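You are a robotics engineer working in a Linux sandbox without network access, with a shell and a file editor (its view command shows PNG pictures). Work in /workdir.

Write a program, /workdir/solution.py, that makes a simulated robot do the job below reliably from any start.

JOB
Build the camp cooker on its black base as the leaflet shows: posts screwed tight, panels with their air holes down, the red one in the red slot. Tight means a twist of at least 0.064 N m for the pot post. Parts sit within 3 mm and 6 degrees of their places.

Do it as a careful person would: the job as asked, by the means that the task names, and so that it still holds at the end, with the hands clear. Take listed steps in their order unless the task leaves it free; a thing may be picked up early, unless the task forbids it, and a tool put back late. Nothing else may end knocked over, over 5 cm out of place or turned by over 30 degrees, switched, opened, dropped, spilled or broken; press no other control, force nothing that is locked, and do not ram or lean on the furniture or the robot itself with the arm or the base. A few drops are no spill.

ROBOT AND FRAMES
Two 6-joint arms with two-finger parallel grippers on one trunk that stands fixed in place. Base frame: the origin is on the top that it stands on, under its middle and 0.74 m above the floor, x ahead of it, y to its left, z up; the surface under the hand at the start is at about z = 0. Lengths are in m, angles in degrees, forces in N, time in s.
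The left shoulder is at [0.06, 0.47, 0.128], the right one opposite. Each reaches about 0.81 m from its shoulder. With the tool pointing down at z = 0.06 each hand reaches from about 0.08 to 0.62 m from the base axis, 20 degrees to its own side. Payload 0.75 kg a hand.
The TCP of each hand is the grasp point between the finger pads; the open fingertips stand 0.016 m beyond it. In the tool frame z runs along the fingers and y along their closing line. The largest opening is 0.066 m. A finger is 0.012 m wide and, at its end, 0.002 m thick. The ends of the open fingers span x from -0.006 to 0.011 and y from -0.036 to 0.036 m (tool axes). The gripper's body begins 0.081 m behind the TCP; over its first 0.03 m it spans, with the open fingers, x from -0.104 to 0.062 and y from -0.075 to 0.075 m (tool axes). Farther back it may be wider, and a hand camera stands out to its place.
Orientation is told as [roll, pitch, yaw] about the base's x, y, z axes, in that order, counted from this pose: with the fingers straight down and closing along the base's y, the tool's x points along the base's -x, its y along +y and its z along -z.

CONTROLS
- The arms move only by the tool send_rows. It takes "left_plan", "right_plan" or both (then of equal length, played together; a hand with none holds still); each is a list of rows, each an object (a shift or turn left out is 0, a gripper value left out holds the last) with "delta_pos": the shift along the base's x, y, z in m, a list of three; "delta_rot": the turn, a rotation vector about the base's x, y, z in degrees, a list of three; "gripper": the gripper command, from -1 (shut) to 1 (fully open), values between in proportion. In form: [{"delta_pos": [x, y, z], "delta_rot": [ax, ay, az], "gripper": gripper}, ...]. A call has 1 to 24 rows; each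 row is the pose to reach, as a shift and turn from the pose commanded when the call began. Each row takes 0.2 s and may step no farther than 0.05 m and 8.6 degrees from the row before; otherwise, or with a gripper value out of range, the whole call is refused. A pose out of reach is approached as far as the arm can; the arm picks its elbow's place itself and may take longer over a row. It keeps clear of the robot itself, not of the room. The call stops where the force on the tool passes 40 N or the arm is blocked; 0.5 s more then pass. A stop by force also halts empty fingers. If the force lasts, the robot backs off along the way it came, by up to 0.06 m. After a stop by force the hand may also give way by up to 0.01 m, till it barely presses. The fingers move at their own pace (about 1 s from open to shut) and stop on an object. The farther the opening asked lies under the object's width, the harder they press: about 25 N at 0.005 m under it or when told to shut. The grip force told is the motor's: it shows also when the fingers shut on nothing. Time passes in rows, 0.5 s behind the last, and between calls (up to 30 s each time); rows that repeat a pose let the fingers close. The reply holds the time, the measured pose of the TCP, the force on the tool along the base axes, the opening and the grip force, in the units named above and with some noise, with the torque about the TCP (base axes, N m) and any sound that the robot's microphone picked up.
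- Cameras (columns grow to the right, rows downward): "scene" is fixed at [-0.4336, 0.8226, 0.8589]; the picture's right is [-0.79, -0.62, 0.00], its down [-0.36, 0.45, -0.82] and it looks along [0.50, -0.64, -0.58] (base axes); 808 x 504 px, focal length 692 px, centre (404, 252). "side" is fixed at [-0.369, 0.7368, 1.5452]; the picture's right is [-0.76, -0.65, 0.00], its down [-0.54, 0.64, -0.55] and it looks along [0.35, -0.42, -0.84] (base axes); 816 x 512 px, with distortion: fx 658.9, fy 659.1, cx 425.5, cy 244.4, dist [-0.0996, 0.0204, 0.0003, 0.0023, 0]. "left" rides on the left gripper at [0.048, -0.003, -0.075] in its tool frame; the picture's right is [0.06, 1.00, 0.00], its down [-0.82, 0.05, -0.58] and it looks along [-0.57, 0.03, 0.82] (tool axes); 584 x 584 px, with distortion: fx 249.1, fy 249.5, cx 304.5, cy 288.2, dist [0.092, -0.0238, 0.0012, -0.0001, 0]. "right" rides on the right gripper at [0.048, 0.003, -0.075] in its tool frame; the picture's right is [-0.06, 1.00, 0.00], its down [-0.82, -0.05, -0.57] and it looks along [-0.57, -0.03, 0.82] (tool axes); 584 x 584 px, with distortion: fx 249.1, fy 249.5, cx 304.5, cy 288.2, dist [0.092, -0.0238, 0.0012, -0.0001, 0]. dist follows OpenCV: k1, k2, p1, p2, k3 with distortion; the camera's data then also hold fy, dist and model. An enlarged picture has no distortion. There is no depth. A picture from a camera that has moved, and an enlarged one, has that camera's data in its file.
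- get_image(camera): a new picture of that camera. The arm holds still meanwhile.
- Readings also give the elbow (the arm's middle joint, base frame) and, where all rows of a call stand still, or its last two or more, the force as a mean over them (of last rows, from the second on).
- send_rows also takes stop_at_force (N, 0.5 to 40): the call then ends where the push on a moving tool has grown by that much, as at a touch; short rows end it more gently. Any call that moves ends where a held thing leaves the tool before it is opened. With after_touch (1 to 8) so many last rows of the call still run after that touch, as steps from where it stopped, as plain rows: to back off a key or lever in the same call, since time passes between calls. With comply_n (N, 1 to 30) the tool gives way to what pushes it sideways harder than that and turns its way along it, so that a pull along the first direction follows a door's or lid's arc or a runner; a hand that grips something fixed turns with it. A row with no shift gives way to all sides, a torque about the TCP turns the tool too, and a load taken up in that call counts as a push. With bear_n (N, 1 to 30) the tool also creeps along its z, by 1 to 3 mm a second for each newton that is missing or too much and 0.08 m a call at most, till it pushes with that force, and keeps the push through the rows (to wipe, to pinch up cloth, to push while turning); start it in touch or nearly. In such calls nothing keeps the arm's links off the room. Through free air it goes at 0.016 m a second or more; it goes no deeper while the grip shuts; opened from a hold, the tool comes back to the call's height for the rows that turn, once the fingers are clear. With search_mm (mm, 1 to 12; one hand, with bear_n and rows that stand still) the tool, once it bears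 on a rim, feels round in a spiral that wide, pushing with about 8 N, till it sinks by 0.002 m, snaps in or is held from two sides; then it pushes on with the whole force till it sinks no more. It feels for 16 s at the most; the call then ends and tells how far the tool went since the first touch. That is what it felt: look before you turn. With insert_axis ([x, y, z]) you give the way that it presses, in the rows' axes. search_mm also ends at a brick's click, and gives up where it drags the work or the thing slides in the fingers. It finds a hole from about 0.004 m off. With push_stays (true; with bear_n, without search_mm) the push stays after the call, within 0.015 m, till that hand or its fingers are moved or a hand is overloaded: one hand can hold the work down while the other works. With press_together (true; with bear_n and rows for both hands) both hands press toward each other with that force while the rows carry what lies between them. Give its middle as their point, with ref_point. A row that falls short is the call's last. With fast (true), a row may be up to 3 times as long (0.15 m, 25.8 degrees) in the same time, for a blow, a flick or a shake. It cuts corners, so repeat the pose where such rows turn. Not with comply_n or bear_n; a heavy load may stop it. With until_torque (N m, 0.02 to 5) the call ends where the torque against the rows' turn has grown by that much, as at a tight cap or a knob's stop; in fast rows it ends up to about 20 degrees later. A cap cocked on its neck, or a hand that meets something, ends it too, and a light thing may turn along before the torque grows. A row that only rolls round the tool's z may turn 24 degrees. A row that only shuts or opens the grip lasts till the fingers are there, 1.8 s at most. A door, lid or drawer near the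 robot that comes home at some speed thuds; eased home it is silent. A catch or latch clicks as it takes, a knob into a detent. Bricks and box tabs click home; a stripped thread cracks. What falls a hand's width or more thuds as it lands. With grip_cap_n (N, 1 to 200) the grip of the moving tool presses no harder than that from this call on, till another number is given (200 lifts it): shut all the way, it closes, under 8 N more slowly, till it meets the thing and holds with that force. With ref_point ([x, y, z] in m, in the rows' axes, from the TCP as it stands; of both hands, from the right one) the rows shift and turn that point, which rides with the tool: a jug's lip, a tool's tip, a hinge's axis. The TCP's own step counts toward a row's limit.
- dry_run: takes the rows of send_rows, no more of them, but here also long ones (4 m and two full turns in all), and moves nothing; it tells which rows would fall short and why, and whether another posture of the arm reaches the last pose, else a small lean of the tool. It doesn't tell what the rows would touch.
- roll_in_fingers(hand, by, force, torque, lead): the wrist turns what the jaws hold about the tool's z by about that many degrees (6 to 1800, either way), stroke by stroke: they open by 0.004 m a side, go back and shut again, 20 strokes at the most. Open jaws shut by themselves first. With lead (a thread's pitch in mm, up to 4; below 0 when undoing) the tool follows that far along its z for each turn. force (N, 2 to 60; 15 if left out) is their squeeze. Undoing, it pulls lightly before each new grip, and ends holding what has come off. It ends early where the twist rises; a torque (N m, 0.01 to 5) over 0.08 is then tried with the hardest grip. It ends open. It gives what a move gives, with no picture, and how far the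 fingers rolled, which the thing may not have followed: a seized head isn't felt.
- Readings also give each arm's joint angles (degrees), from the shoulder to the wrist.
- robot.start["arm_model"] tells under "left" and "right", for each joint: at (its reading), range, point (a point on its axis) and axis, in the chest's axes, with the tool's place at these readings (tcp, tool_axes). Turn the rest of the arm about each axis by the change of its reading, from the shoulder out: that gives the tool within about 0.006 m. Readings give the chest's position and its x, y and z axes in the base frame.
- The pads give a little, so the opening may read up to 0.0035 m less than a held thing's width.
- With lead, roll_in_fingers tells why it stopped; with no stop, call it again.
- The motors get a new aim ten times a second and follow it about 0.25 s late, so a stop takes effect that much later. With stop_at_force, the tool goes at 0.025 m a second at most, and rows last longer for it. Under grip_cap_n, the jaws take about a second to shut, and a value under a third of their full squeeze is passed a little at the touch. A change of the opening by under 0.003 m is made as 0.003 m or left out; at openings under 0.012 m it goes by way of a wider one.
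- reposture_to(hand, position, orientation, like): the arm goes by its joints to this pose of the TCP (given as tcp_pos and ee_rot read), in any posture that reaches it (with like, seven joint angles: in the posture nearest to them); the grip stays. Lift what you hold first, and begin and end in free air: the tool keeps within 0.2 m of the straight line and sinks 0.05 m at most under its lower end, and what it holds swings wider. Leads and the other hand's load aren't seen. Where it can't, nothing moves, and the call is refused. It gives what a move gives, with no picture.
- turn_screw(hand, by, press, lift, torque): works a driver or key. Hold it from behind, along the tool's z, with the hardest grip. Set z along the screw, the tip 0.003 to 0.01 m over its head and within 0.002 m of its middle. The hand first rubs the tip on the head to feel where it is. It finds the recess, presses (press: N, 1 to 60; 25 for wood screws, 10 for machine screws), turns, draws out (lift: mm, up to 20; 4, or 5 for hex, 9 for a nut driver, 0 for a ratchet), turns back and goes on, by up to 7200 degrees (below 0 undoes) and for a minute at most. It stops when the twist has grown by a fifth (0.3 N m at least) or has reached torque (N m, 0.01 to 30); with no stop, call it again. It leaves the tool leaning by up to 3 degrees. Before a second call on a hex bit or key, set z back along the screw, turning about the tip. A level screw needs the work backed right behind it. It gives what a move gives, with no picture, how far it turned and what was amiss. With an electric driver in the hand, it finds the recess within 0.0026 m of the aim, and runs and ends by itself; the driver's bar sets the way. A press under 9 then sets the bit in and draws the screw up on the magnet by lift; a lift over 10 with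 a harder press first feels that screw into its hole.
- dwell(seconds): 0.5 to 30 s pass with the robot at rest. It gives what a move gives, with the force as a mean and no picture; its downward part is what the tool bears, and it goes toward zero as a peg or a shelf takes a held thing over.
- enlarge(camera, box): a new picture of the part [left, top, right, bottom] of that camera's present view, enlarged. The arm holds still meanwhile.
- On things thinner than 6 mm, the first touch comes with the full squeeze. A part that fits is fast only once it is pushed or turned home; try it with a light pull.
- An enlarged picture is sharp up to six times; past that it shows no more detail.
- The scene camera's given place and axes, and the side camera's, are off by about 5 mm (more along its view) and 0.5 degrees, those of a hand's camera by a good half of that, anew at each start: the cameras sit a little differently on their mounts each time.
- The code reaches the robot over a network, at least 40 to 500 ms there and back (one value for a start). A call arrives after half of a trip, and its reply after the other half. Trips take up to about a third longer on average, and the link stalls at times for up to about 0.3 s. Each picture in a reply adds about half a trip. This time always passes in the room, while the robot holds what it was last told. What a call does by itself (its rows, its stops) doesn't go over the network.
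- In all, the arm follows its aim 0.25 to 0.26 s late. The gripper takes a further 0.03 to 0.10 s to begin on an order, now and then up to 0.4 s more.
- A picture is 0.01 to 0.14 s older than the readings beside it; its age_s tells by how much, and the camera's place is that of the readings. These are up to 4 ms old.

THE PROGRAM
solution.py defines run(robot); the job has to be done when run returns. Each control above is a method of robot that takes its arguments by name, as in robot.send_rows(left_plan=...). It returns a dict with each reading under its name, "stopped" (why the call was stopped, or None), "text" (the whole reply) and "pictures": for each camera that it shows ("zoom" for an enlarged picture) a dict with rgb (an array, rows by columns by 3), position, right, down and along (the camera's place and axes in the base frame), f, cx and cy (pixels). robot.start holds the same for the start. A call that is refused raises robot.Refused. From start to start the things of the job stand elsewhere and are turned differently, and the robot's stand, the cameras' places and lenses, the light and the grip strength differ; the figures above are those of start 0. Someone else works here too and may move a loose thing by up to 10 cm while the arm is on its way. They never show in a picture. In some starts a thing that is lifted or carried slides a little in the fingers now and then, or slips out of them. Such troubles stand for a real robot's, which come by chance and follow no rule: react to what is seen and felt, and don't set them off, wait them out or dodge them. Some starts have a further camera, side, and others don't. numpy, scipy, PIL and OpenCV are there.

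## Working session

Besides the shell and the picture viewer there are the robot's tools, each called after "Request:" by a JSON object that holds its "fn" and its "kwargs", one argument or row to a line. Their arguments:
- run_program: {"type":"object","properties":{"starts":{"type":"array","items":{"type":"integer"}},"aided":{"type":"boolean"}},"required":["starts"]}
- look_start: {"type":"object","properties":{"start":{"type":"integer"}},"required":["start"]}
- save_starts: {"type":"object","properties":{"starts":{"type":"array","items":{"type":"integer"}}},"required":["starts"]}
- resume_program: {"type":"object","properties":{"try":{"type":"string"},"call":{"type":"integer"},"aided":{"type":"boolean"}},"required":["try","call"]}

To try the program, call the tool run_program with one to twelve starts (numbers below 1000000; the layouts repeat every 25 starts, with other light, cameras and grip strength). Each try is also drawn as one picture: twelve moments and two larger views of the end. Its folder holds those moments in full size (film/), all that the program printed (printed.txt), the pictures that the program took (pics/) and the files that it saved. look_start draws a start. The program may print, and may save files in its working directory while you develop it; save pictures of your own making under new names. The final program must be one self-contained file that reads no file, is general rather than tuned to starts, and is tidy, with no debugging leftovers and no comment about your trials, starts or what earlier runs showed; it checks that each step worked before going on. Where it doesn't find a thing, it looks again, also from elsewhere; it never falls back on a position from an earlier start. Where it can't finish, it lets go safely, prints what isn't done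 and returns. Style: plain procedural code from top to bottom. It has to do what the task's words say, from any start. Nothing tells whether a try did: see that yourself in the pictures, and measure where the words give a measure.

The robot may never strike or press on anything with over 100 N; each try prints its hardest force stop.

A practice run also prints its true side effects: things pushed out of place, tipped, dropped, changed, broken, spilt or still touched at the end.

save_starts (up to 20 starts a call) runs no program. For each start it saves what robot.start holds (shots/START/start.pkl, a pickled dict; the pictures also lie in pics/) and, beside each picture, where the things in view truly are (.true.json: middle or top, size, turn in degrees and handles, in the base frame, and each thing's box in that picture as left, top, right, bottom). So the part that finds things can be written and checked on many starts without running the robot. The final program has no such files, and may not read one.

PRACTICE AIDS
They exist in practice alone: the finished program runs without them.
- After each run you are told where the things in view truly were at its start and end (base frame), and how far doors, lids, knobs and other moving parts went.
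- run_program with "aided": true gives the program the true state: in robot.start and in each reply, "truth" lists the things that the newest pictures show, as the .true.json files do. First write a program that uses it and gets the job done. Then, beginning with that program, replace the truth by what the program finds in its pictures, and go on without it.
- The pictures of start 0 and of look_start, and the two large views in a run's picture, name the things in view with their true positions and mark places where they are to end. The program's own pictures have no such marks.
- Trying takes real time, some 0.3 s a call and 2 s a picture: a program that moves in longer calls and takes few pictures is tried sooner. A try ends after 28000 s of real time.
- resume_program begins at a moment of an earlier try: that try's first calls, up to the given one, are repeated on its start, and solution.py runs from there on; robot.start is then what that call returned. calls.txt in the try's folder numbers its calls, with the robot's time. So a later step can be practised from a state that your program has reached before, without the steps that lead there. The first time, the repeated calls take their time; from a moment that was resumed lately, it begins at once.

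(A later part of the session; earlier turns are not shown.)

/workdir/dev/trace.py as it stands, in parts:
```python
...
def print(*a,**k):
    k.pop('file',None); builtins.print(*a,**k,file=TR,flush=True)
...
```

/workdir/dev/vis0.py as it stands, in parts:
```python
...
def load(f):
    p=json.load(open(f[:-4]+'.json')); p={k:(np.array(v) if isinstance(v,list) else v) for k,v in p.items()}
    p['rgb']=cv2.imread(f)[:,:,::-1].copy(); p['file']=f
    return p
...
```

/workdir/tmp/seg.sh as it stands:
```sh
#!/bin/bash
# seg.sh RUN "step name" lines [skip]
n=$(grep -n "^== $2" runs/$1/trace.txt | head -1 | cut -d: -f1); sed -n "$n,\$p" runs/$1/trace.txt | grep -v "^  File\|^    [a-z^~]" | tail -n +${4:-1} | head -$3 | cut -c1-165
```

```bash
cd /workdir && tmp/seg.sh 047_start104 "tightening the post at -120" 75; cat src/20_arm.py
```

```text
== tightening the post at -120 degrees c157 t316
   grip   c159 t319 30 -> 30.0 0.1N
      fit156 c161 v[62] base share 0.96 n 320 at [320.92   4.88   9.06] tilt 0.0 d [-0.44  0.45 -0.74 -0.01 -0.01  0.1 ]
      fit157 c161 v[62] base share 0.96 n 320 at [320.92   4.88   9.06] tilt 0.0 d [-0.06  0.05 -0.33 -0.01 -0.01  0.22]
      fit158 c162 v[63] post share 0.85 n 86 at [297.97 -35.8   23.66] tilt 0.2 d [-0.06 -0.02  0.72  0.26 -0.23 -0.  ]
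   off_seat beside 0.4 above 0.6 tilt 0.2
 seated True c162 t323
   TRUTH post [-0.5 0.7 0.5] yaw -88.0 tilt 0 base [0.335, -0.005, 0.02] -90.0 panels []
   creep  c164 t329 off [-0.3 1.9 0.4 -0.1 -0.1 -0.0] z 87.4 F [-0.2 -1.0 0.4]
   grip   c165 t331 30 -> 30.0 0.0N
   roll   c166 t333 to -155 at -154 off [-0.1 -0.2 -2.0 0.0 -0.3 0.3] open 30.0 F [1.8 3.0 0.3] Mz -0.08
      fit159 c167 v[64] base share 0.96 n 219 at [320.99   4.69   8.86] tilt 0.1 d [ 0.07 -0.19 -0.2  -0.05  0.13 -0.06]
      fit160 c167 v[64] base share 0.96 n 219 at [320.99   4.69   8.85] tilt 0.1 d [ 0.13 -0.08 -0.03 -0.05  0.13  0.13]
   settle c167 t333 off [0.0 0.0 -1.9 0.0 -0.3 -0.0] z 85.0 F [1.8 3.0 0.3]
   grip   c168 t335 0 -> 14.1 33.0N
   [169 send_rows] stopped in row 5 (right hand): the torque grew by the amount asked; the commanded pose is now the measured one []
   roll   c169 t337 to 155 at -72 off [-0.3 0.1 -2.1 -0.0 -0.1 0.4] open 14.1 F [-1.1 -0.5 4.2] Mz -0.05
   grip   c170 t339 30 -> 30.0 0.0N
   roll   c171 t340 to -25 at -30 off [-20.4 5.7 -1.2 -0.8 -0.2 3.0] open 31.1 F [-9.3 -9.3 1.0] Mz 2.28
      fit161 c172 v[65] base share 0.15 n 43 at [321.72   4.98   8.61] tilt 0.1 d [ 0.72  0.29 -0.25  0.05  0.1  -0.3 ]
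      fit162 c172 v[65] base share 0.44 n 130 at [322.04   7.22   9.14] tilt 0.0 d [-0.36  0.13  0.27  0.03 -0.01  0.37]
      fit163 c172 v[65] base share 0.84 n 260 at [312.66   2.62   9.18] tilt 0.0 d [ 0.26  0.13  0.07  0.   -0.01 -0.12]
   settle c174 t343 off [1.6 -0.8 -0.5 0.1 -0.0 -1.0] z 86.7 F [-0.8 0.7 0.7]
   grip   c175 t344 0 -> 13.7 33.2N
   roll   c176 t347 to 25 at 24 off [-1.7 -0.4 -1.2 -0.2 0.0 0.1] open 13.7 F [-0.4 1.2 -2.0] Mz 0.07
   grip   c177 t349 30 -> 30.0 0.1N
   roll   c178 t351 to -155 at -154 off [1.3 0.6 -0.7 0.0 -0.3 0.2] open 30.0 F [1.3 3.3 -0.1] Mz -0.02
      fit164 c179 v[66] base share 0.94 n 215 at [312.23   2.37   8.79] tilt 0.1 d [-0.43 -0.25 -0.39 -0.06  0.1  -0.31]
      fit165 c179 v[66] base share 0.94 n 216 at [312.23   2.36   8.79] tilt 0.1 d [ 0.33 -0.09  0.22 -0.06  0.1   0.15]
   settle c180 t353 off [0.9 0.5 0.1 0.2 -0.0 0.3] z 86.9 F [3.0 2.9 0.0]
   grip   c181 t354 0 -> 14.1 33.0N
   [182 send_rows] stopped in row 5 (right hand): the torque grew by the amount asked; the commanded pose is now the measured one []
   roll   c182 t357 to 155 at -65 off [-0.4 0.4 -0.3 0.1 -0.2 0.5] open 14.1 F [-0.5 -1.0 3.6] Mz -0.02
   grip   c183 t359 30 -> 30.0 0.0N
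   roll   c184 t360 to -25 at -30 off [-15.9 4.8 0.2 -0.4 -0.2 2.3] open 31.4 F [-8.4 -6.9 2.3] Mz 1.99
      fit166 c185 v[67] base share 0.16 n 47 at [311.21   2.11   9.41] tilt 0.1 d [-1.02 -0.25  0.62  0.07  0.06  0.02]
      fit167 c185 v[67] base share 0.86 n 265 at [307.36   0.39   9.19] tilt 0.0 d [ 0.17  0.08  0.18 -0.02 -0.01 -0.26]
   settle c187 t362 off [0.4 0.0 -1.0 0.2 0.0 -0.7] z 86.2 F [1.0 0.7 0.8]
   grip   c188 t364 0 -> 14.1 33.5N
   roll   c189 t367 to 25 at 25 off [-2.5 -0.1 -2.0 -0.3 0.1 0.1] open 14.1 F [-0.2 0.7 0.4] Mz 0.08
   grip   c190 t368 30 -> 30.0 0.0N
   roll   c191 t371 to -155 at -154 off [1.1 -1.6 0.3 -0.2 -0.2 0.1] open 30.0 F [0.4 1.9 -1.9] Mz -0.02
      fit168 c192 v[68] base share 0.94 n 216 at [305.81  -0.67   9.22] tilt 0.1 d [-1.55 -1.06  0.03 -0.04  0.12 -0.54]
      fit169 c192 v[68] base share 0.94 n 216 at [305.81  -0.67   9.22] tilt 0.1 d [-0.02 -0.11  0.05 -0.04  0.13 -0.2 ]
   settle c193 t372 off [0.1 0.6 0.4 -0.3 -0.1 0.1] z 87.7 F [1.6 1.9 0.1]
   grip   c194 t374 0 -> 14.1 32.9N
   [195 send_rows] stopped in row 7 (right hand): the torque grew by the amount asked; the commanded pose is now the measured one []
   roll   c195 t377 to 155 at -56 off [-5.7 1.7 0.0 0.2 0.1 0.9] open 14.1 F [-3.5 -0.8 3.3] Mz -0.08
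   grip   c196 t378 30 -> 30.0 0.0N
   roll   c197 t379 to -25 at -26 off [1.9 -3.3 2.3 -0.0 0.2 -0.3] open 30.3 F [-4.3 -4.2 -0.3] Mz 0.06
      fit170 c198 v[69] base share 0.22 n 60 at [304.68  -0.92   9.24] tilt 0.0 d [-1.13 -0.25  0.02 -0.01 -0.04  0.21]
      fit171 c198 v[69] base share 0.83 n 228 at [301.52  -0.39   9.25] tilt 0.1 d [-0.33  0.    0.33 -0.05  0.01  0.2 ]
   settle c200 t382 off [3.8 -0.2 1.1 0.5 -0.3 -0.4] z 88.4 F [1.4 0.5 4.7]
   grip   c201 t383 0 -> 14.1 33.0N
   roll   c202 t386 to 25 at 25 off [-0.1 0.2 1.0 -0.2 -0.4 0.1] open 14.1 F [2.9 2.7 2.1] Mz 0.05
   grip   c203 t388 30 -> 30.0 0.0N
   roll   c204 t390 to -155 at -154 off [-3.4 1.0 -1.0 -0.2 0.3 0.5] open 30.0 F [2.4 3.4 -0.8] Mz -0.04
      fit172 c205 v[70] base share 0.95 n 211 at [301.53  -0.23   8.92] tilt 0.1 d [ 0.01  0.16 -0.33 -0.06  0.09  0.04]
      fit173 c205 v[70] base share 0.95 n 211 at [301.54  -0.23   8.92] tilt 0.1 d [ 0.09 -0.06 -0.17 -0.06  0.1  -0.13]
   settle c207 t393 off [0.5 -0.3 -0.5 0.1 0.1 -0.0] z 86.5 F [1.3 4.1 0.1]
   grip   c208 t394 0 -> 14.1 32.9N
   [209 send_rows] stopped in row 7 (right hand): the torque grew by the amount asked; the commanded pose is now the measured one []
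   roll   c209 t396 to 155 at -51 off [-7.3 1.1 -1.2 -0.5 -0.0 1.3] open 14.1 F [-4.3 -2.6 5.3] Mz -0.08
   grip   c210 t398 30 -> 30.0 0.1N
   roll   c211 t399 to -25 at -26 off [0.3 -1.7 0.3 -0.1 -0.1 0.2] open 30.3 F [-3.7 -2.1 -0.5] Mz 0.03
      fit174 c212 v[71] base share 0.15 n 41 at [300.91  -0.2    8.41] tilt 0.1 d [-0.62  0.03 -0.51 -0.08  0.01  0.17]
      fit175 c212 v[71] base share 0.85 n 234 at [296.08  -0.76   9.27] tilt 0.1 d [-0.4  -0.07  0.68 -0.04  0.04  0.2 ]
   settle c214 t401 off [-1.0 -1.0 0.8 -0.1 -0.4 0.3] z 88.1 F [0.7 1.0 -0.9]
   grip   c215 t403 0 -> 14.1 32.7N
   roll   c216 t406 to 25 at 25 off [-0.5 -0.6 1.1 -0.3 -0.1 -0.0] open 14.1 F [-1.4 -0.7 -0.2] Mz 0.04
   grip   c217 t407 30 -> 30.0 0.1N
   roll   c218 t410 to -155 at -155 off [1.7 0.7 2.0 0.9 0.5 -0.6] open 30.0 F [1.6 2.1 0.7] Mz -0.05
      fit176 c219 v[72] base share 0.94 n 221 at [296.11  -0.74   8.89] tilt 0.1 d [ 0.03  0.02 -0.38 -0.09  0.1  -0.  ]
      fit177 c219 v[72] base share 0.94 n 221 at [296.11  -0.74   8.89] tilt 0.1 d [-0.08  0.05  0.13 -0.09  0.1  -0.1 ]
   settle c220 t411 off [-0.4 0.2 2.5 0.4 0.3 -0.1] z 89.3 F [-0.2 0.6 0.4]
# ---------------------------------------------------------------- the arms

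# Unknowns of an arm: its stand (6), joint zeros (6), sag under weight (6), camera mount (6).
UNKNOWN_SPREAD = np.r_[spread(4, 4, 4, 0.8, 0.8, 1.0), np.array([1.5, 1, 1, 3, 3, 4]) * DEG,
                       np.array([0.001, 0.15, 0.25, 0.8, 0.8, 0.001]) * DEG, spread(3, 0.25)]
# How far a motor's aim has to lead its joint before the joint moves.
STICTION = np.array([0.25, 0.62, 0.3, 0.05, 0.03, 0.2]) * DEG
# How far a joint hangs behind its motor's aim for each newton metre of weight.
DROOP = np.array([0, 0.18, 0.13, 0.8, 0.8, 0]) * DEG


def reported_tool(reading, hand):
    rotation = Rotation.from_euler("xyz", reading[hand + "_ee_rot"], degrees=True).as_matrix()
    return frame(rotation @ FINGERS_DOWN, reading[hand + "_tcp_pos"])


def reported_camera(picture):
    axes = Rotation.from_matrix(np.c_[picture["right"], picture["down"], picture["along"]])
    return frame(axes.as_matrix(), picture["position"])


def new_arm(start, hand):
    model = start["arm_model"][hand]
    chest = np.array(start["chest position"])
    tool_axes = Rotation.from_matrix(np.array(model["tool_axes"]).T).as_matrix()
    arm = SimpleNamespace(
        hand=hand, zero=np.radians(model["at"])[JOINTS], limits=np.radians(model["range"])[JOINTS],
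        points=np.array(model["point"])[JOINTS] + chest, axes=unit(np.array(model["axis"])[JOINTS]),
        tool_at_zero=frame(tool_axes, model["tcp"] + chest), unknowns=np.zeros(24), sightings=[],
        doubt=UNKNOWN_SPREAD.copy(), squares=0.05 * np.eye(6), products=np.zeros((6, 2)), mount_seen=None,
        mount=inv(reported_tool(start, hand)) @ reported_camera(start["pictures"][hand]))
    arm.shoulder, arm.clockwise = arm.points[1], np.sign(arm.axes[5] @ tool_axes[:, 2])
    arm.joints, arm.lead, arm.bias = arm.zero.copy(), np.zeros(6), np.zeros(6)
    level = frame(FINGERS_DOWN, chain(arm, aim_for(arm, arm.joints))[0][:3, 3])
    arm.aim = solve_joints(arm, level, arm.joints, nominal=True)
    return arm


def chain(arm, joints):
    """Nominal tool pose, with every joint's axis and a point on it."""
    pose, axes, points = np.eye(4), [], []
    for axis, point, angle in zip(arm.axes, arm.points, joints - arm.zero):
        axes.append(pose[:3, :3] @ axis)
        points.append(apply(pose, point))
        rotation = turn(axis * angle)
        pose = pose @ frame(rotation, point - rotation @ point)
    return pose @ arm.tool_at_zero, np.array(axes), np.array(points)


def motion_matrix(arm, joints, point=None):
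    """Shift of a point riding on the tool, and the tool's turn, per turn of each joint."""
    pose, axes, points = chain(arm, joints)
    return np.r_[np.cross(axes, (pose[:3, 3] if point is None else point) - points).T, axes.T]


def weight_torques(arm, joints):
    pose, axes, points = chain(arm, joints)
    links = [(1, 8.0, (points[1] + points[2]) / 2), (2, 7.0, (points[2] + points[4]) / 2),
             (5, 9.0, apply(pose, [0, 0, -0.12]))]
    torques = np.zeros(6)
    for last, weight, centre in links:
        lever = centre - points
        torques[:last + 1] += (weight * (axes[:, 1] * lever[:, 0] - axes[:, 0] * lever[:, 1]))[:last + 1]
    return torques


def true_tool(arm, joints=None, unknowns=None, torques=None):
    """Where the tool really is at these motor angles."""
    joints = arm.joints if joints is None else joints
    unknowns = arm.unknowns if unknowns is None else unknowns
    torques = weight_torques(arm, joints) if torques is None else torques
    stand = shift(*arm.shoulder) @ twist(unknowns[:6]) @ shift(*-arm.shoulder)
    return stand @ chain(arm, joints + unknowns[6:12] + unknowns[12:18] * torques)[0]


def true_mount(arm, unknowns=None):
    return twist((arm.unknowns if unknowns is None else unknowns)[18:]) @ arm.mount


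def solve_joints(arm, goal, joints, nominal=False):
    """Motor angles that bring the tool to the goal, or None."""
    joints = np.array(joints, float)
    for _ in range(30):
        error = gap(chain(arm, joints)[0] if nominal else true_tool(arm, joints), goal)
        if np.abs(error).max() < 1e-5:
            return joints
        step = np.linalg.solve(motion_matrix(arm, joints), error)
        joints += step * min(1.0, 0.4 / np.abs(step).max())
    return None


def shoulder_room(arm, tool):
    """How far the gripper's body is from the arm's own shoulder and its pedestal."""
    offsets = apply(tool, BODY) - arm.shoulder
    return np.hypot(norm(offsets[:, :2], axis=1), np.maximum(offsets[:, 2], 0)).min()


def has_room(arm, joints, elbow):
    """Whether the joints are clear of their stops, the elbow bent by so many degrees and tucked in, the hand free."""
    low, high = arm.limits.T + np.array([[5, 45, elbow - 2, 5, 4, 6], [-5, -4, -15 - elbow / 2, -5, -4, -6]]) * DEG
    if joints is None or np.any(joints < low) or np.any(joints > high):
        return False
    tool, _, points = chain(arm, joints)
    return abs(points[2, 1]) < abs(arm.shoulder[1]) + 0.115 and shoulder_room(arm, tool) > 0.055 + elbow * MM


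def posture(arm, goal, elbow=19):
    """Motor angles for the goal, or None."""
    outward = bearing(goal[:3, 3] - goal[:3, 2] * 0.2 - arm.shoulder)
    guess = np.array([0, 20, 65, 0, 95, 0]) * DEG
    guess[0] = arm.zero[0] + arm.axes[0, 2] * wrap(outward - bearing(arm.points[4] - arm.shoulder))
    pose, axes, _ = chain(arm, guess)
    guess[5] = wrap(gap(pose, righted(goal, pose[:3, 2]))[3:] @ axes[5])
    joints = solve_joints(arm, goal, guess)
    if joints is not None:
        joints[5] = wrap(joints[5])
    return joints if has_room(arm, joints, elbow) else None


def take_reading(reading):
    """Notes a reply; the joints are taken from their own readings and the tool's pose together."""
    cell.reading = reading
    for arm in cell.arms:
        rough = np.radians(reading[arm.hand + "_joint angles"])[JOINTS]
        weights = 1 / spread(0.07, 0.04)
        error = gap(chain(arm, rough)[0], reported_tool(reading, arm.hand))
        slopes = np.r_[weights[:, None] * motion_matrix(arm, rough), np.eye(6) / (0.06 * DEG)]
        arm.joints = rough + np.linalg.lstsq(slopes, np.r_[weights * error, np.zeros(6)], rcond=None)[0]
        arm.opening = reading[arm.hand + "_gripper_width"]
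        arm.force = np.array(reading[arm.hand + "_contact_force"])


def aim_for(arm, joints):
    """What the motors have to be told for the joints to rest at these angles."""
    return joints - DROOP * weight_torques(arm, joints) + arm.lead + arm.bias


def send_path(arm, path, learn=1.0, **options):
    """Takes the joints along the path, leading each motor by its friction. Tells whether all rows ran."""
    aims, previous = [], arm.joints
    for joints in path:
        arm.lead = np.clip(arm.lead + STICTION * (joints - previous) / (0.04 * DEG), -STICTION, STICTION)
        aims.append(aim_for(arm, joints))
        previous = joints
    for first in range(0, len(aims), 24):
        origin, batch = chain(arm, arm.aim)[0], aims[first:first + 24]
        steps = [gap(origin, chain(arm, aim)[0]) for aim in batch]
        rows = [{"delta_pos": s[:3].tolist(), "delta_rot": np.degrees(s[3:]).tolist()} for s in steps]
        reading = cell.robot.send_rows(**{arm.hand + "_plan": rows}, **options)
        take_reading(reading)
        arm.aim = batch[-1]
        if reading["stopped"]:
            resume_aim(arm, reading)
            return False
    arm.bias = arm.bias + learn * (path[-1] - arm.joints)
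    return True


def resume_aim(arm, reading):
    """Works out where a stopped call has left the motors' aim."""
    if "measured" in reading["stopped"]:
        arm.lead, arm.bias = STICTION * [0, 1, -1, 0, 0, 0], np.zeros(6)
    arm.aim = aim_for(arm, arm.joints)
    if "left the tool" in reading["stopped"]:
        raise Lost("a part slipped out of the %s hand" % arm.hand)


def straight_path(arm, start, goal, pace):
    """Motor angles along as straight a line of the tool as the arm allows, eased at both ends."""
    poses = [chain(arm, start + (goal - start) * t)[0] for t in np.linspace(0, 1, 5)]
    length, swing = sum(norm(gap(a, b).reshape(2, 3), axis=1) for a, b in zip(poses, poses[1:]))
    count = int(1.6 * max(length / pace, swing / (7 * DEG))) + 2
    shares = 0.5 - 0.5 * np.cos(np.pi * np.arange(1, count + 1) / count)
    curved = start + (goal - start) * shares[:, None]
    for straightness in (1, 0.6, 0.3):
        path = []
        for t, joints in zip(shares, curved):
            pose = chain(arm, joints)[0]
            pose[:3, 3] += straightness * (poses[0][:3, 3] * (1 - t) + poses[-1][:3, 3] * t - pose[:3, 3])
            path.append(solve_joints(arm, pose, joints, nominal=True))
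        if all(has_room(arm, joints, 16) for joints in path):
            return path
    return list(curved)


def travel(arm, *goals, pace=0.04):
    """Moves through the poses in free air, to within some millimetres."""
    path = [arm.joints]
    for goal in goals:
        joints = posture(arm, goal)
        if joints is None:
            raise Trouble("the %s hand cannot reach %s" % (arm.hand, goal[:3, 3].round(3)))
        path += straight_path(arm, path[-1], joints, pace)
    if not send_path(arm, path[1:]):
        raise Trouble("the %s hand was stopped on its way" % arm.hand)


def settle(arm, goal, point=PAD, within=1.2 * MM, tries=3):
    """Nudges the tool onto the goal in free air; a point riding on it counts most. The wrist does the finest part."""
    weights = np.array([1, 1, 0.5, 0.06, 0.06, 0.04])
    for _ in range(tries):
        error = gap(true_tool(arm) @ shift(*point), goal @ shift(*point))
        if not within < norm(weights * error) < 0.015:
            break
        motion = motion_matrix(arm, arm.joints, apply(chain(arm, arm.joints)[0], point))
        step = np.linalg.solve(motion, error)
        free = np.abs(step) > np.array([0.08, 0.12, 0.12, 0, 0, 0]) * DEG
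        step[~free] = 0
        step[free] = np.linalg.lstsq(weights[:, None] * motion[:, free], weights * error, rcond=None)[0]
        send_path(arm, [arm.joints + step * share for share in (0.6, 1)], np.array([1, 1, 1, 0.6, 0.5, 0.8]) * free)


def creep(arm, goal, learn=1.0, pace=0.005, **options):
    """A slow, straight move near things. Tells whether it ran to its end."""
    joints = solve_joints(arm, goal, arm.joints)
    if not has_room(arm, joints, 14):
        raise Trouble("the %s hand cannot reach %s" % (arm.hand, goal[:3, 3].round(3)))
    return send_path(arm, straight_path(arm, arm.joints, joints, pace), learn, **options)


def set_opening(arm, width, **options):
    """Opens or shuts the fingers and waits for them."""
    row = {"gripper": float(np.clip(2 * width / WIDEST - 1, -1, 1))}
    take_reading(cell.robot.send_rows(**{arm.hand + "_plan": [row, row, row]}, **options))
```

```bash
cd /workdir && ls runs/047_start104 runs/047_start104/film; sed -n '150,176p' runs/047_start104/calls.txt | cut -c1-250; tmp/seg.sh 047_start104 "post at 120" 60 | grep -v "fit[0-9]"
```

```text
runs/047_start104:
calls.txt
ck_03.pkl
ck_04.pkl
ck_05.pkl
ck_06.pkl
ck_07.pkl
film
film.png
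log.pkl
pics
printed.txt
solution.py
trace.txt
v001.png
v002.png
v003.png
v004.png
v005.png
v006.png
v007.png
v008.png
v009.png
v010.png
v011.png
v012.png
v013.png
v014.png
v015.png
v016.png
v017.png
v018.png
v019.png
v020.png
v021.png
v022.png
v023.png
v024.png
v025.png
v026.png
v027.png
v028.png
v029.png
v030.png
v031.png
v032.png
v033.png
v034.png
v035.png
v036.png
v037.png
v038.png
v039.png
v040.png
v041.png
v042.png
v043.png
v044.png
v045.png
v046.png
v047.png
v048.png
v049.png
v050.png
v051.png
v052.png
v053.png
v054.png
v055.png
v056.png
v057.png
v058.png
v059.png
v060.png
v061.png
v062.png
v063.png
v064.png
v065.png
v066.png
v067.png
v068.png
v069.png
v070.png
v071.png
v072.png
v073.png
v074.png
v075.png
v076.png
v077.png
v078.png
v079.png

runs/047_start104/film:
00_0s.png
01_20s.png
02_51s.png
03_74s.png
04_104s.png
05_153s.png
06_193s.png
07_233s.png
08_292s.png
09_343s.png
10_424s.png
11_497s.png
150 308.2 s send_rows
151 309.8 s send_rows
152 310.0 s enlarge
153 311.4 s send_rows
154 312.8 s send_rows
155 315.5 s send_rows
156 315.6 s enlarge
157 316.1 s enlarge
158 317.3 s send_rows
159 319.1 s send_rows
160 323.4 s send_rows
161 323.6 s enlarge
162 323.9 s enlarge
163 325.3 s send_rows
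164 329.4 s send_rows
165 330.6 s send_rows
166 332.9 s send_rows
167 333.1 s enlarge
168 334.8 s send_rows
169 337.1 s send_rows
170 338.6 s send_rows
171 339.9 s send_rows
172 340.0 s enlarge
173 341.7 s send_rows
174 342.8 s send_rows
175 344.4 s send_rows
176 347.2 s send_rows
== post at 120 degrees c137 t280
 take post c137 t280 left cost 0.4 at [231.3 202.0 21.0] grip [-2.0 0.0 56.0] lean 55
   grip   c138 t282 36 -> 35.9 0.1N
   creep  c141 t292 off [-1.1 -0.3 2.2 -0.1 -0.0 0.2] z 26.4 F [-0.9 -0.1 0.3]
   settle c142 t293 off [-0.4 1.0 -0.3 0.3 0.1 0.1] z 23.8 F [-0.9 0.9 0.7]
   grip   c143 t295 0 -> 14.1 33.2N
   creep  c144 t297 off [-0.3 0.7 -1.8 0.2 0.3 -0.1] z 51.9 F [-0.7 0.0 -2.4]
 put c145 t297 [-23.5 40.7 14.0]
   creep  c150 t308 off [0.6 -0.5 -0.4 0.1 -0.2 -0.1] z 96.7 F [0.1 0.0 0.3]
   settle c150 t308 off [0.8 -0.4 -0.4 0.1 -0.2 -0.1] z 96.7 F [0.1 0.0 0.3]
   off_seat beside 0.7 above 10.1 tilt 0.2
   creep  c151 t310 off [1.0 0.2 1.8 -0.1 -0.2 -0.1] z 86.4 F [-3.3 5.3 5.3]
   off_seat beside 0.9 above -0.2 tilt 0.2
   off_seat beside 1.0 above 0.1 tilt 0.2
 release c152 t310
   creep  c153 t311 off [-0.1 0.2 -1.2 -0.0 0.1 -0.1] z 86.5 F [-0.2 -1.1 -5.8]
   grip   c154 t313 27 -> 27.0 0.0N
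   creep  c155 t316 off [-0.1 1.0 -0.6 0.0 -0.4 -0.4] z 128.2 F [0.9 0.8 -2.3]
   off_seat beside 0.9 above -0.7 tilt 0.8
 seated True c157 t316
   TRUTH post [0.5 -0.7 0.5] yaw -38.0 tilt 0 base [0.335, -0.005, 0.02] -90.0 panels []
   off_seat beside 0.9 above -0.7 tilt 0.8
## checkpoint 06 at call 157 clock 315.5
== tightening the post at -120 degrees c157 t316
   grip   c159 t319 30 -> 30.0 0.1N
   off_seat beside 0.4 above 0.6 tilt 0.2
 seated True c162 t323
   TRUTH post [-0.5 0.7 0.5] yaw -88.0 tilt 0 base [0.335, -0.005, 0.02] -90.0 panels []
   creep  c164 t329 off [-0.3 1.9 0.4 -0.1 -0.1 -0.0] z 87.4 F [-0.2 -1.0 0.4]
   grip   c165 t331 30 -> 30.0 0.0N
   roll   c166 t333 to -155 at -154 off [-0.1 -0.2 -2.0 0.0 -0.3 0.3] open 30.0 F [1.8 3.0 0.3] Mz -0.08
   settle c167 t333 off [0.0 0.0 -1.9 0.0 -0.3 -0.0] z 85.0 F [1.8 3.0 0.3]
   grip   c168 t335 0 -> 14.1 33.0N
   [169 send_rows] stopped in row 5 (right hand): the torque grew by the amount asked; the commanded pose is now the measured one []
   roll   c169 t337 to 155 at -72 off [-0.3 0.1 -2.1 -0.0 -0.1 0.4] open 14.1 F [-1.1 -0.5 4.2] Mz -0.05
   grip   c170 t339 30 -> 30.0 0.0N
   roll   c171 t340 to -25 at -30 off [-20.4 5.7 -1.2 -0.8 -0.2 3.0] open 31.1 F [-9.3 -9.3 1.0] Mz 2.28
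   settle c174 t343 off [1.6 -0.8 -0.5 0.1 -0.0 -1.0] z 86.7 F [-0.8 0.7 0.7]
   grip   c175 t344 0 -> 13.7 33.2N
   roll   c176 t347 to 25 at 24 off [-1.7 -0.4 -1.2 -0.2 0.0 0.1] open 13.7 F [-0.4 1.2 -2.0] Mz 0.07
   grip   c177 t349 30 -> 30.0 0.1N
   roll   c178 t351 to -155 at -154 off [1.3 0.6 -0.7 0.0 -0.3 0.2] open 30.0 F [1.3 3.3 -0.1] Mz -0.02
```

View /workdir/runs/047_start104/film.png

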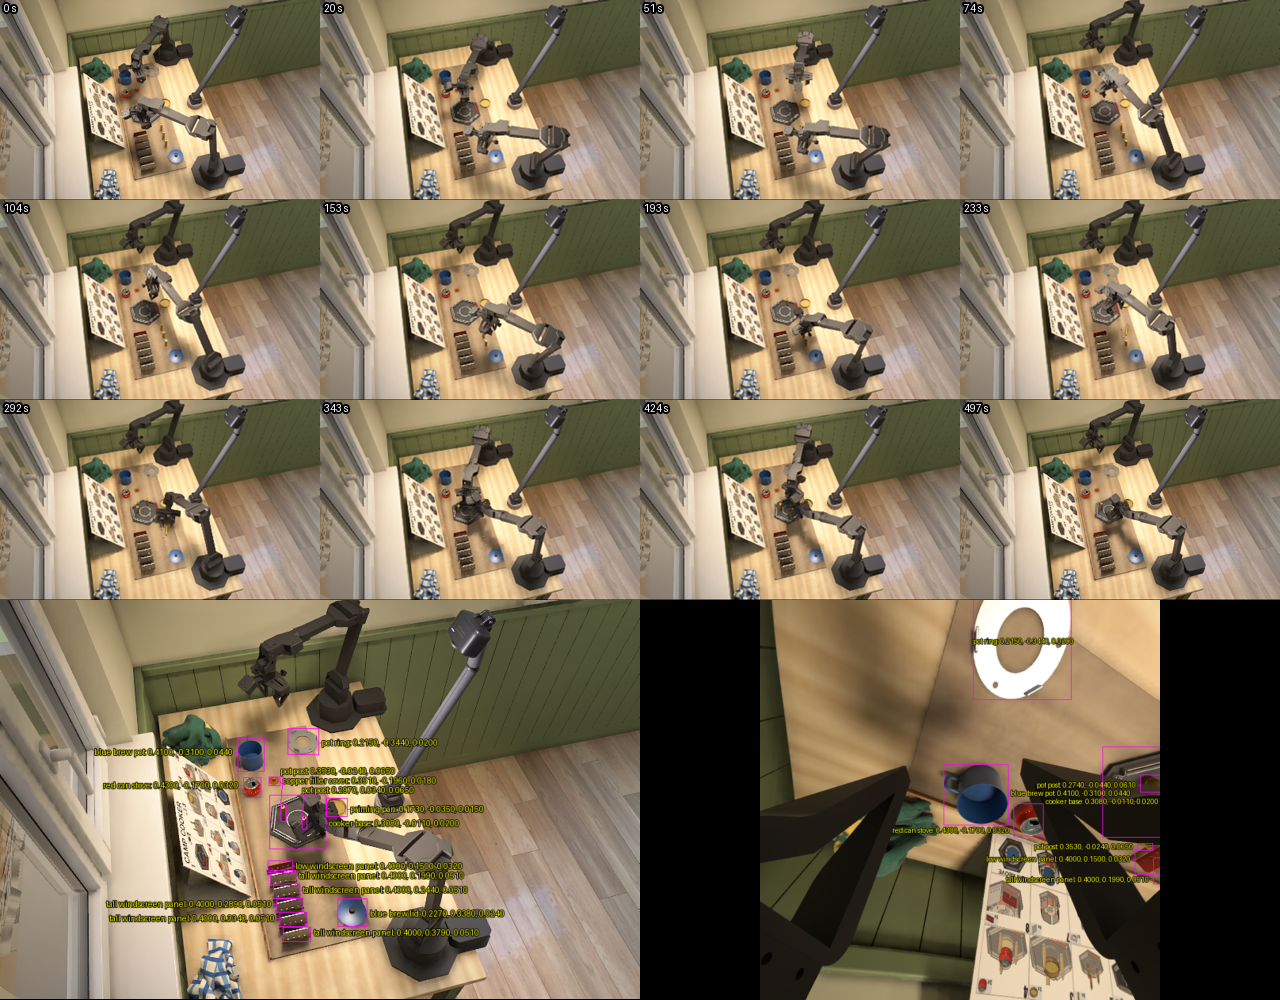

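```bash
cd /workdir && cat dev/trace.py | head -80; python3 - <<'EOF'
import pickle
d=pickle.load(open('/workdir/runs/047_start104/log.pkl','rb'))
print(type(d), d.keys() if isinstance(d,dict) else len(d))
EOF
```

```text
# ---- whole-job tracing
import builtins
TR=open('trace.txt','w')
def print(*a,**k):
    k.pop('file',None); builtins.print(*a,**k,file=TR,flush=True)
def say(*a): print(*a); builtins.print(*a)
def now(): return f'c{cell.robot.n} t{cell.reading["clock"]:.0f}'
def F(x): return '['+' '.join(f'{v:.1f}' for v in x)+']'
def err(arm,goal,p): return (gap(true_tool(arm)@shift(*p),goal@shift(*p))*S6)
def _wrap(name,after=None,before=None):
    f=globals()[name]
    def g(*a,**k):
        if before: before(*a,**k)
        r=f(*a,**k)
        if after: after(r,*a,**k)
        return r
    globals()[name]=g
def _moved(tag):
    def h(r,arm,goal,*a,**k):
        p=a[0] if tag=='settle' and a else PAD
        print(f'   {tag:6s} {now()} off',F(-err(arm,goal,p)),'z %.1f'%(true_tool(arm)[2,3]*1e3),'F',F(arm.force))
    return h
_wrap('creep',_moved('creep')); _wrap('settle',_moved('settle'))
_wrap('set_opening',lambda r,arm,w,**k: print(f'   grip   {now()} {w*1e3:.0f} -> {arm.opening*1e3:.1f} {cell.reading[arm.hand+"_finger_force"]}N'))
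_wrap('roll_to',lambda r,arm,part,roll,*a,**k: print(f'   roll   {now()} to {roll/DEG:.0f} at {arm.joints[5]*arm.clockwise/DEG:.0f} off',F(-err(arm,screwing_grip(arm,part,arm.joints[5]*arm.clockwise),PAD)),f'open {arm.opening*1e3:.1f} F',F(arm.force),'Mz',cell.reading[arm.hand+'_moment'][2]))
_wrap('take',before=lambda plan,part: print(f' take {part.thing.name} {now()} {plan.arm.hand} cost {plan.cost:.1f} at',F(plan.start[:3,3]*1e3),'grip',F(apply(plan.grip,PAD)*1e3),f'lean {180-tilt_of(plan.grip)/DEG:.0f}'))
_wrap('slide',before=lambda plan,part: say(f' slide {part.thing.name} {now()} {plan.arm.hand} cost {plan.cost:.1f} lean {180-tilt_of(plan.grip)/DEG:.0f}'))
_wrap('put',before=lambda plan,part: print(f' put {now()}',F(plan.seat[:3,3]*1e3)))
_wrap('release',before=lambda plan,part: print(f' release {now()}'))
_wrap('look_for',before=lambda part,last=None: say(f' look_for {part.thing.name} {now()}',None if last is None else F(last[:3,3]*1e3)),after=lambda r,part,last=None: say('   found',F(part.pose[:3,3]*1e3),f'tilt {tilt_of(part.pose)/DEG:.0f}'))
_wrap('off_seat',lambda r,thing,pose,seat: print(f'   off_seat beside {r[0]*1e3:.1f} above {r[1]*1e3:.1f} tilt {tilt_of(pose)/DEG:.1f}'))
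_wrap('is_seated',lambda r,arm,part,seat: (print(f' seated {r} {now()}'),rel(part.thing,seat)))
_wrap('examine',lambda r,views,thing,pose,racked=False: print(f'   examine {thing.name} {racked} {r[0]:.2f}',F(r[1][:3,3]*1e3)))
NAMES={'pot post':POST,'priming pan':PAN,'red can stove':STOVE,'copper filler cover':COVER,'pot ring':RING,'tall windscreen panel':TALL_PANEL,'low windscreen panel':RED_PANEL,'blue brew pot':POT,'blue brew lid':LID}
def rel(name,seat):
    b=[t for t in cell.robot.truth or [] if t['name']=='cooker base']
    if not b: return
    B=shift(*b[0]['centre'][:2],MAT)@spin((b[0]['yaw']+90)*DEG); T=[t for t in cell.robot.truth if getattr(NAMES.get(t['name']),'name',0)==name.name]
    if T:
        t=min(T,key=lambda t:norm(apply(inv(B),t['centre'])[:2]-seat[:2,3])); print('   TRUTH',name.name,F((apply(inv(B),t['centre'])-seat[:3,3]-[0,0,t['size'][2]/2])*1e3),'yaw',t['yaw'],'tilt',t['tilt'],'base',b[0]['centre'],b[0]['yaw'],'panels',[x['tilt'] for x in cell.robot.truth if 'panel' in x['name'] and x['foot_top_z'][0]>0.015])

_wrap('plan_wedge',lambda r,part,seat: print(f' plan_wedge {now()} {r.arm.hand} cost {r.cost:.1f} pad',F(apply(r.grip,PAD)*1e3),'axis',F(np.degrees(np.arcsin(r.grip[:2,2]))),'room',F(np.sort(clearances(apply(cell.base@r.seat@r.grip,hand_points(part.thing.clear)),obstacles(part)))[:2]*1e3)))
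_wrap('stands_firm',lambda r,part,seat,w: print(f'   firm {r} {now()} lean %.1f yaw %.2f'%(apply(inv(seat)@part.pose,[0,0,part.thing.top])[1]*1e3,wrap(bearing(part.pose[:3,0])-bearing(seat[:3,0]),np.pi)/DEG)))
_wrap('recover',before=lambda plan,part: say(f' RECOVER {part.thing.name} {now()} {__import__("sys").exc_info()[1]!r} open {plan.arm.opening*1e3:.1f}'))
<class 'dict'> dict_keys(['log', 'views', 'fits', 'extra', 'start'])
```

```bash
cd /workdir && python3 - <<'EOF'
import pickle,numpy as np
d=pickle.load(open('/workdir/runs/047_start104/log.pkl','rb'))
L=d['log']
print(len(L), L[0].keys() if isinstance(L[0],dict) else type(L[0]))
for e in L[148:161]:
    print({k:(str(v)[:420]) for k,v in e.items() if k not in('truth','pictures')} if isinstance(e,dict) else str(e)[:800]); print()
EOF
```

```text
267 dict_keys(['n', 'name', 'args', 'r'])
{'n': '149', 'name': 'enlarge', 'args': "{'camera': 'left', 'box': [179.32098243849856, 80.88810154484395, 442.3560930021619, 343.9232121085073]}", 'r': "{'stopped': None, 'text': '2.28 times; it has an f, cx and cy of its own', '2.28 times; it has an f, cx and cy of its own': '', 'truth': [{'name': 'priming pan', 'centre': [0.192, -0.039, 0.017], 'size': [0.067, 0.067, 0.016], 'yaw': -103.0, 'tilt': 0, 'foot_top_z': [0.009, 0.025]}, {'name': 'red can stove', 'centre': [0.43, -0.17, 0.032], 'size': [0.058, 0.058, 0.045], 'yaw': -90.0, 'tilt': 0, 'foot_top_z': [0.009, "}

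{'n': '150', 'name': 'send_rows', 'args': "{'left_plan': [{'delta_pos': [0.00015066557627479993, -2.9391177282817038e-05, -0.0013201895915273543], 'delta_rot': [0.054671178932635525, -0.06382639894510195, -0.07810287095977526]}, {'delta_pos': [5.498431103756474e-07, -0.00010493084743143366, -0.004207902813282927], 'delta_rot': [0.15254604004407032, -0.31768080930321585, -0.31752237310815407]}, {'delta_pos': [-0.000168706353808723, -0.00018860225539193975, -0.", 'r': '{\'stopped\': None, \'text\': "clock: 308.2\\nleft_tcp_pos: [0.3022, 0.0379, 0.0964]\\nleft_ee_rot: [-3.5, -54.9, -56.8]\\nleft_contact_force: [0.1, 0.0, 0.3]\\nleft_moment: [0.01, 0.04, -0.01]\\nleft_gripper_width: 0.0141\\nleft_finger_force: 33.0\\nleft_joint angles: [60.6, 9.9, 0.0, 122.5, -3.5, -7.3, 5.6]\\nleft_elbow: [0.1142, 0.3741, 0.4129]\\nright_tcp_pos: [0.3088, -0.3687, 0.216]\\nright_ee_rot: [-1.7, -1.1, 29.4]\\nright_'}

{'n': '151', 'name': 'send_rows', 'args': "{'left_plan': [{'delta_pos': [0.00016850659865458306, -0.000162114728074772, -0.0012835441375986245], 'delta_rot': [0.009200201184139273, -0.039468057809974685, -0.013267930052924735]}, {'delta_pos': [2.064654974059943e-05, -5.4804849596315486e-05, -0.00432569315196657], 'delta_rot': [-0.038210605090341965, 0.06325493121800616, 0.036289489940527025]}, {'delta_pos': [-0.0002246310473696389, 4.460692013356915e-05, -0.0", 'r': '{\'stopped\': None, \'text\': "clock: 309.8\\nleft_tcp_pos: [0.3024, 0.0386, 0.0861]\\nleft_ee_rot: [-3.7, -55.0, -56.7]\\nleft_contact_force: [-3.3, 5.3, 5.3]\\nleft_moment: [0.25, 0.15, -0.01]\\nleft_gripper_width: 0.0141\\nleft_finger_force: 33.3\\nleft_joint angles: [60.4, 11.3, 0.0, 123.2, -4.4, -9.6, 6.4]\\nleft_elbow: [0.1179, 0.368, 0.4111]\\nright_tcp_pos: [0.3088, -0.3687, 0.216]\\nright_ee_rot: [-1.7, -1.1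, 29.4]\\nright'}

{'n': '152', 'name': 'enlarge', 'args': "{'camera': 'left', 'box': [179.2533854950018, 80.79498583765911, 442.4668542295409, 344.0084545721982]}", 'r': "{'stopped': None, 'text': '2.28 times; it has an f, cx and cy of its own', '2.28 times; it has an f, cx and cy of its own': '', 'truth': [{'name': 'priming pan', 'centre': [0.192, -0.039, 0.017], 'size': [0.067, 0.067, 0.016], 'yaw': -103.0, 'tilt': 0, 'foot_top_z': [0.009, 0.025]}, {'name': 'red can stove', 'centre': [0.43, -0.17, 0.032], 'size': [0.058, 0.058, 0.045], 'yaw': -90.0, 'tilt': 0, 'foot_top_z': [0.009, "}

{'n': '153', 'name': 'send_rows', 'args': "{'left_plan': [{'delta_pos': [0.0016548496064035523, -0.001214481610268714, 0.013153626908940286], 'delta_rot': [-1.1708814670809917, -0.7603987348869518, -0.07292350589529871]}, {'delta_pos': [0.002148748979796611, -0.0021422353709500963, 0.016261961793663682], 'delta_rot': [-1.510374866725191, -0.8478616406724796, -0.01775727509681385]}]}", 'r': '{\'stopped\': None, \'text\': "clock: 311.4\\nleft_tcp_pos: [0.3023, 0.0386, 0.0862]\\nleft_ee_rot: [-3.8, -55.0, -56.8]\\nleft_contact_force: [-0.2, -1.1, -5.8]\\nleft_moment: [-0.02, 0.12, -0.02]\\nleft_gripper_width: 0.0141\\nleft_finger_force: 33.4\\nleft_joint angles: [60.3, 11.3, 0.0, 123.2, -5.7, -9.6, 7.6]\\nleft_elbow: [0.1179, 0.368, 0.4111]\\nright_tcp_pos: [0.3088, -0.3687, 0.216]\\nright_ee_rot: [-1.7, -1.1, 29.4]\\nri'}

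{'n': '154', 'name': 'send_rows', 'args': "{'left_plan': [{'gripper': -0.1969696969696969}, {'gripper': -0.1969696969696969}, {'gripper': -0.1969696969696969}]}", 'r': '{\'stopped\': None, \'text\': "clock: 312.8\\nleft_tcp_pos: [0.3031, 0.0378, 0.0882]\\nleft_ee_rot: [-3.9, -55.5, -56.6]\\nleft_contact_force: [0.5, -1.3, -2.0]\\nleft_mean force: [0.67, -0.89, -1.5]\\nleft_moment: [-0.02, -0.01, -0.01]\\nleft_gripper_width: 0.027\\nleft_finger_force: 0.0\\nleft_joint angles: [60.3, 11.1, 0.0, 123.2, -4.6, -9.9, 6.7]\\nleft_elbow: [0.118, 0.369, 0.4112]\\nright_tcp_pos: [0.3088, -0.3687, 0.216]\\nr'}

{'n': '155', 'name': 'send_rows', 'args': "{'left_plan': [{'delta_pos': [0.001293321290592564, -0.001464579489103765, 0.0033980751351953], 'delta_rot': [-0.708598013832538, -0.13216076567167265, -0.02772674750338928]}, {'delta_pos': [0.0011769959509497774, -0.0013114521168961363, 0.006245594991311054], 'delta_rot': [-0.7336157490560429, 0.03780482506966178, -0.2647610268594975]}, {'delta_pos': [0.000992015706904159, -0.0010702318644113251, 0.01067499800233068", 'r': '{\'stopped\': None, \'text\': "clock: 315.5\\nleft_tcp_pos: [0.3021, 0.0395, 0.1277]\\nleft_ee_rot: [-3.2, -55.1, -57.7]\\nleft_contact_force: [0.9, 0.8, -2.3]\\nleft_moment: [0.0, -0.04, -0.02]\\nleft_gripper_width: 0.027\\nleft_finger_force: 0.0\\nleft_joint angles: [60.2, 5.7, 0.0, 120.9, -33.8, -2.1, 35.2]\\nleft_elbow: [0.1041, 0.3931, 0.4211]\\nright_tcp_pos: [0.3088, -0.3687, 0.216]\\nright_ee_rot: [-1.7, -1.1, 29.4]\\nright'}

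{'n': '156', 'name': 'enlarge', 'args': "{'camera': 'left', 'box': [87.84445157134095, 0.0, 543.984050509538, 456.139598938197]}", 'r': "{'stopped': None, 'text': '1.35 times; it has an f, cx and cy of its own', '1.35 times; it has an f, cx and cy of its own': '', 'truth': [{'name': 'priming pan', 'centre': [0.192, -0.039, 0.017], 'size': [0.067, 0.067, 0.016], 'yaw': -103.0, 'tilt': 0, 'foot_top_z': [0.009, 0.025]}, {'name': 'red can stove', 'centre': [0.43, -0.17, 0.032], 'size': [0.058, 0.058, 0.045], 'yaw': -90.0, 'tilt': 0, 'foot_top_z': [0.009, "}

{'n': '157', 'name': 'enlarge', 'args': "{'camera': 'left', 'box': [195.09834714339948, 0.0, 444.419806260468, 249.3214591170685]}", 'r': "{'stopped': None, 'text': '2.40 times; it has an f, cx and cy of its own', '2.40 times; it has an f, cx and cy of its own': '', 'truth': [{'name': 'priming pan', 'centre': [0.192, -0.039, 0.017], 'size': [0.067, 0.067, 0.016], 'yaw': -103.0, 'tilt': 0, 'foot_top_z': [0.009, 0.025]}, {'name': 'red can stove', 'centre': [0.43, -0.17, 0.032], 'size': [0.058, 0.058, 0.045], 'yaw': -90.0, 'tilt': 0, 'foot_top_z': [0.009, "}

{'n': '158', 'name': 'send_rows', 'args': "{'left_plan': [{'delta_pos': [0.0024717707782202503, 0.0005391613362028674, 0.011562624585293724], 'delta_rot': [-0.30447992942050117, -0.839295313789351, 1.6507203950759581]}, {'delta_pos': [0.0037563952260735722, 0.002634086612742559, 0.019570260702210962], 'delta_rot': [-0.053029565827141883, -0.10647259480084158, 0.7291066930875861]}, {'delta_pos': [0.0026999718730259525, 0.008081289695282809, 0.01563339906902489", 'r': '{\'stopped\': None, \'text\': "clock: 317.3\\nleft_tcp_pos: [0.3033, 0.0393, 0.1323]\\nleft_ee_rot: [-3.4, -55.3, -56.8]\\nleft_contact_force: [1.0, 0.7, -1.6]\\nleft_moment: [-0.02, -0.02, -0.01]\\nleft_gripper_width: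 0.027\\nleft_finger_force: 0.1\\nleft_joint angles: [60.3, 5.3, 0.0, 120.5, -32.2, -1.2, 34.1]\\nleft_elbow: [0.103, 0.3951, 0.4211]\\nleft hand out of reach, approached as far as the arm can: row 1 (row 1: the arm'}

{'n': '159', 'name': 'send_rows', 'args': "{'right_plan': [{'gripper': -0.09090909090909094}, {'gripper': -0.09090909090909094}, {'gripper': -0.09090909090909094}]}", 'r': '{\'stopped\': None, \'text\': "clock: 319.1\\nleft_tcp_pos: [0.3032, 0.0392, 0.1331]\\nleft_ee_rot: [-3.6, -55.3, -56.6]\\nleft_contact_force: [0.6, 0.1, -1.6]\\nleft_mean force: [0.82, 0.16, -1.18]\\nleft_moment: [0.0, 0.0, -0.03]\\nleft_gripper_width: 0.027\\nleft_finger_force: 0.1\\nleft_joint angles: [60.3, 5.2, 0.0, 120.4, -32.0, -1.2, 34.0]\\nleft_elbow: [0.103, 0.3951, 0.4211]\\nright_tcp_pos: [0.3089, -0.3687, 0.216]\\nrigh'}

{'n': '160', 'name': 'send_rows', 'args': "{'right_plan': [{'delta_pos': [0.0012248796857970978, 0.005646726209283026, -0.0019554971431133272], 'delta_rot': [0.09642958293165214, 0.15403956695824078, 0.4951596726123189]}, {'delta_pos': [0.0012182286233955453, 0.01519228258741434, -0.003911746462822524], 'delta_rot': [0.13552345225353019, 0.12346321454336842, 1.3827019884348728]}, {'delta_pos': [0.0011989679731651548, 0.0306791915790951, -0.0070776468407781346", 'r': '{\'stopped\': None, \'text\': "clock: 323.4\\nleft_tcp_pos: [0.3035, 0.0386, 0.1346]\\nleft_ee_rot: [-3.6, -55.5, -56.6]\\nleft_contact_force: [1.4, -0.4, -0.7]\\nleft_moment: [-0.02, 0.02, -0.04]\\nleft_gripper_width: 0.027\\nleft_finger_force: 0.1\\nleft_joint angles: [60.3, 5.1, 0.0, 120.3, -32.0, -1.1, 34.0]\\nleft_elbow: [0.103, 0.3951, 0.4211]\\nright_tcp_pos: [0.3089, -0.0364, 0.1391]\\nright_ee_rot: [-1.2, -2.2, 60.8]\\nrig'}

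{'n': '161', 'name': 'enlarge', 'args': "{'camera': 'right', 'box': [179.31534922107676, 98.41843394846512, 425.14977654595725, 344.2528612733456]}", 'r': "{'stopped': None, 'text': '2.43 times; it has an f, cx and cy of its own', '2.43 times; it has an f, cx and cy of its own': '', 'truth': [{'name': 'priming pan', 'centre': [0.192, -0.039, 0.017], 'size': [0.067, 0.067, 0.016], 'yaw': -103.0, 'tilt': 0, 'foot_top_z': [0.009, 0.025]}, {'name': 'red can stove', 'centre': [0.43, -0.17, 0.032], 'size': [0.058, 0.058, 0.045], 'yaw': -90.0, 'tilt': 0, 'foot_top_z': [0.009, "}
```

```bash
cd /workdir && python3 - <<'EOF'
import pickle,numpy as np,glob,re
d=pickle.load(open('/workdir/runs/047_start104/log.pkl','rb'))
L=d['log']
e=L[157]; print(e['r']['text']); print([k for k in e['r']]); print(len(e['args']['left_plan']))
print(d['start']['arm_model']['left']['range'])
EOF
python3 - <<'EOF'
import pickle,numpy as np,glob,re
for p in sorted(glob.glob('/workdir/runs/04[0-7]*/log.pkl')):
    try: d=pickle.load(open(p,'rb'))
    except Exception as ex: print(p,ex); continue
    m=[(e['n'],re.findall(r'.*out of reach.*',e['r'].get('text',''))) for e in d['log'] if isinstance(e.get('r'),dict) and 'out of reach' in e['r'].get('text','')]
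    w=[min(e['r']['left_joint angles'][5],e['r']['right_joint angles'][5]) for e in d['log'] if isinstance(e.get('r'),dict) and 'left_joint angles' in e['r']]
    print(p.split('/')[-2],'min wrist',min(w),[(n,x[0][:150]) for n,x in m][:2])
EOF
```

```text
clock: 317.3
left_tcp_pos: [0.3033, 0.0393, 0.1323]
left_ee_rot: [-3.4, -55.3, -56.8]
left_contact_force: [1.0, 0.7, -1.6]
left_moment: [-0.02, -0.02, -0.01]
left_gripper_width: 0.027
left_finger_force: 0.1
left_joint angles: [60.3, 5.3, 0.0, 120.5, -32.2, -1.2, 34.1]
left_elbow: [0.103, 0.3951, 0.4211]
left hand out of reach, approached as far as the arm can: row 1 (row 1: the arm can't take that pose from this posture; short by 0.008 m and 1.0 degrees)
right_tcp_pos: [0.3088, -0.3687, 0.216]
right_ee_rot: [-1.7, -1.1, 29.4]
right_contact_force: [-0.1, -0.7, 0.5]
right_moment: [0.03, -0.01, -0.01]
right_gripper_width: 0.0659
right_finger_force: 0.0
right_joint angles: [23.3, -17.9, 0.0, 111.0, -1.6, 85.7, -6.0]
right_elbow: [0.0279, -0.484, 0.432]
left joints allow a turn about the tool's z of: [230.0, -200.0]
chest position: [-0.0, -0.0001, 0.1278]
chest axes: [[1.0, 0.0, 0.0], [0.0, 1.0, 0.0], [0.0, 0.0, 1.0]]
['stopped', 'text', 'clock', 'left_tcp_pos', 'left_ee_rot', 'left_contact_force', 'left_moment', 'left_gripper_width', 'left_finger_force', 'left_joint angles', 'left_elbow', 'left hand out of reach, approached as far as the arm can', 'right_tcp_pos', 'right_ee_rot', 'right_contact_force', 'right_moment', 'right_gripper_width', 'right_finger_force', 'right_joint angles', 'right_elbow', "left joints allow a turn about the tool's z of", 'chest position', 'chest axes', 'truth']
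18
[[-175.0, 175.0], [-104.0, 70.0], [0.0, 0.0], [2.0, 178.0], [-175.0, 175.0], [-105.0, 126.0], [-175.0, 175.0]]
041_start300 min wrist 37.1 []
041_start301 min wrist 39.5 []
041_start302 min wrist 41.3 []
041_start303 min wrist 40.2 []
041_start304 min wrist 44.6 []
041_start306 min wrist 34.2 []
041_start318 min wrist 33.1 []
041_start319 min wrist 36.4 []
041_start321 min wrist 33.4 []
041_start322 min wrist 46.4 []
041_start323 min wrist 34.9 []
041_start324 min wrist 35.8 []
042_start307 min wrist 39.4 []
042_start308 min wrist 33.6 []
042_start309 min wrist 42.3 []
042_start310 min wrist 32.5 []
042_start311 min wrist 32.9 []
042_start312 min wrist 42.1 []
042_start313 min wrist 37.8 []
042_start315 min wrist 33.2 []
042_start316 min wrist 35.2 []
042_start318 min wrist 32.6 []
042_start319 min wrist 43.2 []
042_start322 min wrist 36.7 []
043_start312 min wrist 35.5 []
044_start312 min wrist 81.0 []
046_start100 min wrist 26.1 [(86, "right hand out of reach, approached as far as the arm can: row 1 (row 1: the arm can't take that pose from this posture; short by 0.0 m and 4.0 degree")]
046_start101 min wrist 6.6 []
046_start104 min wrist 39.0 []
046_start105 min wrist 7.1 []
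047_start100 min wrist 36.4 []
047_start101 min wrist 26.7 []
047_start102 min wrist 39.5 []
047_start103 min wrist 19.9 []
047_start104 min wrist -9.9 [(158, "left hand out of reach, approached as far as the arm can: row 1 (row 1: the arm can't take that pose from this posture; short by 0.008 m and 1.0 degre")]
047_start105 min wrist 18.5 []
047_start106 min wrist 30.9 []
047_start107 min wrist 39.9 []
```

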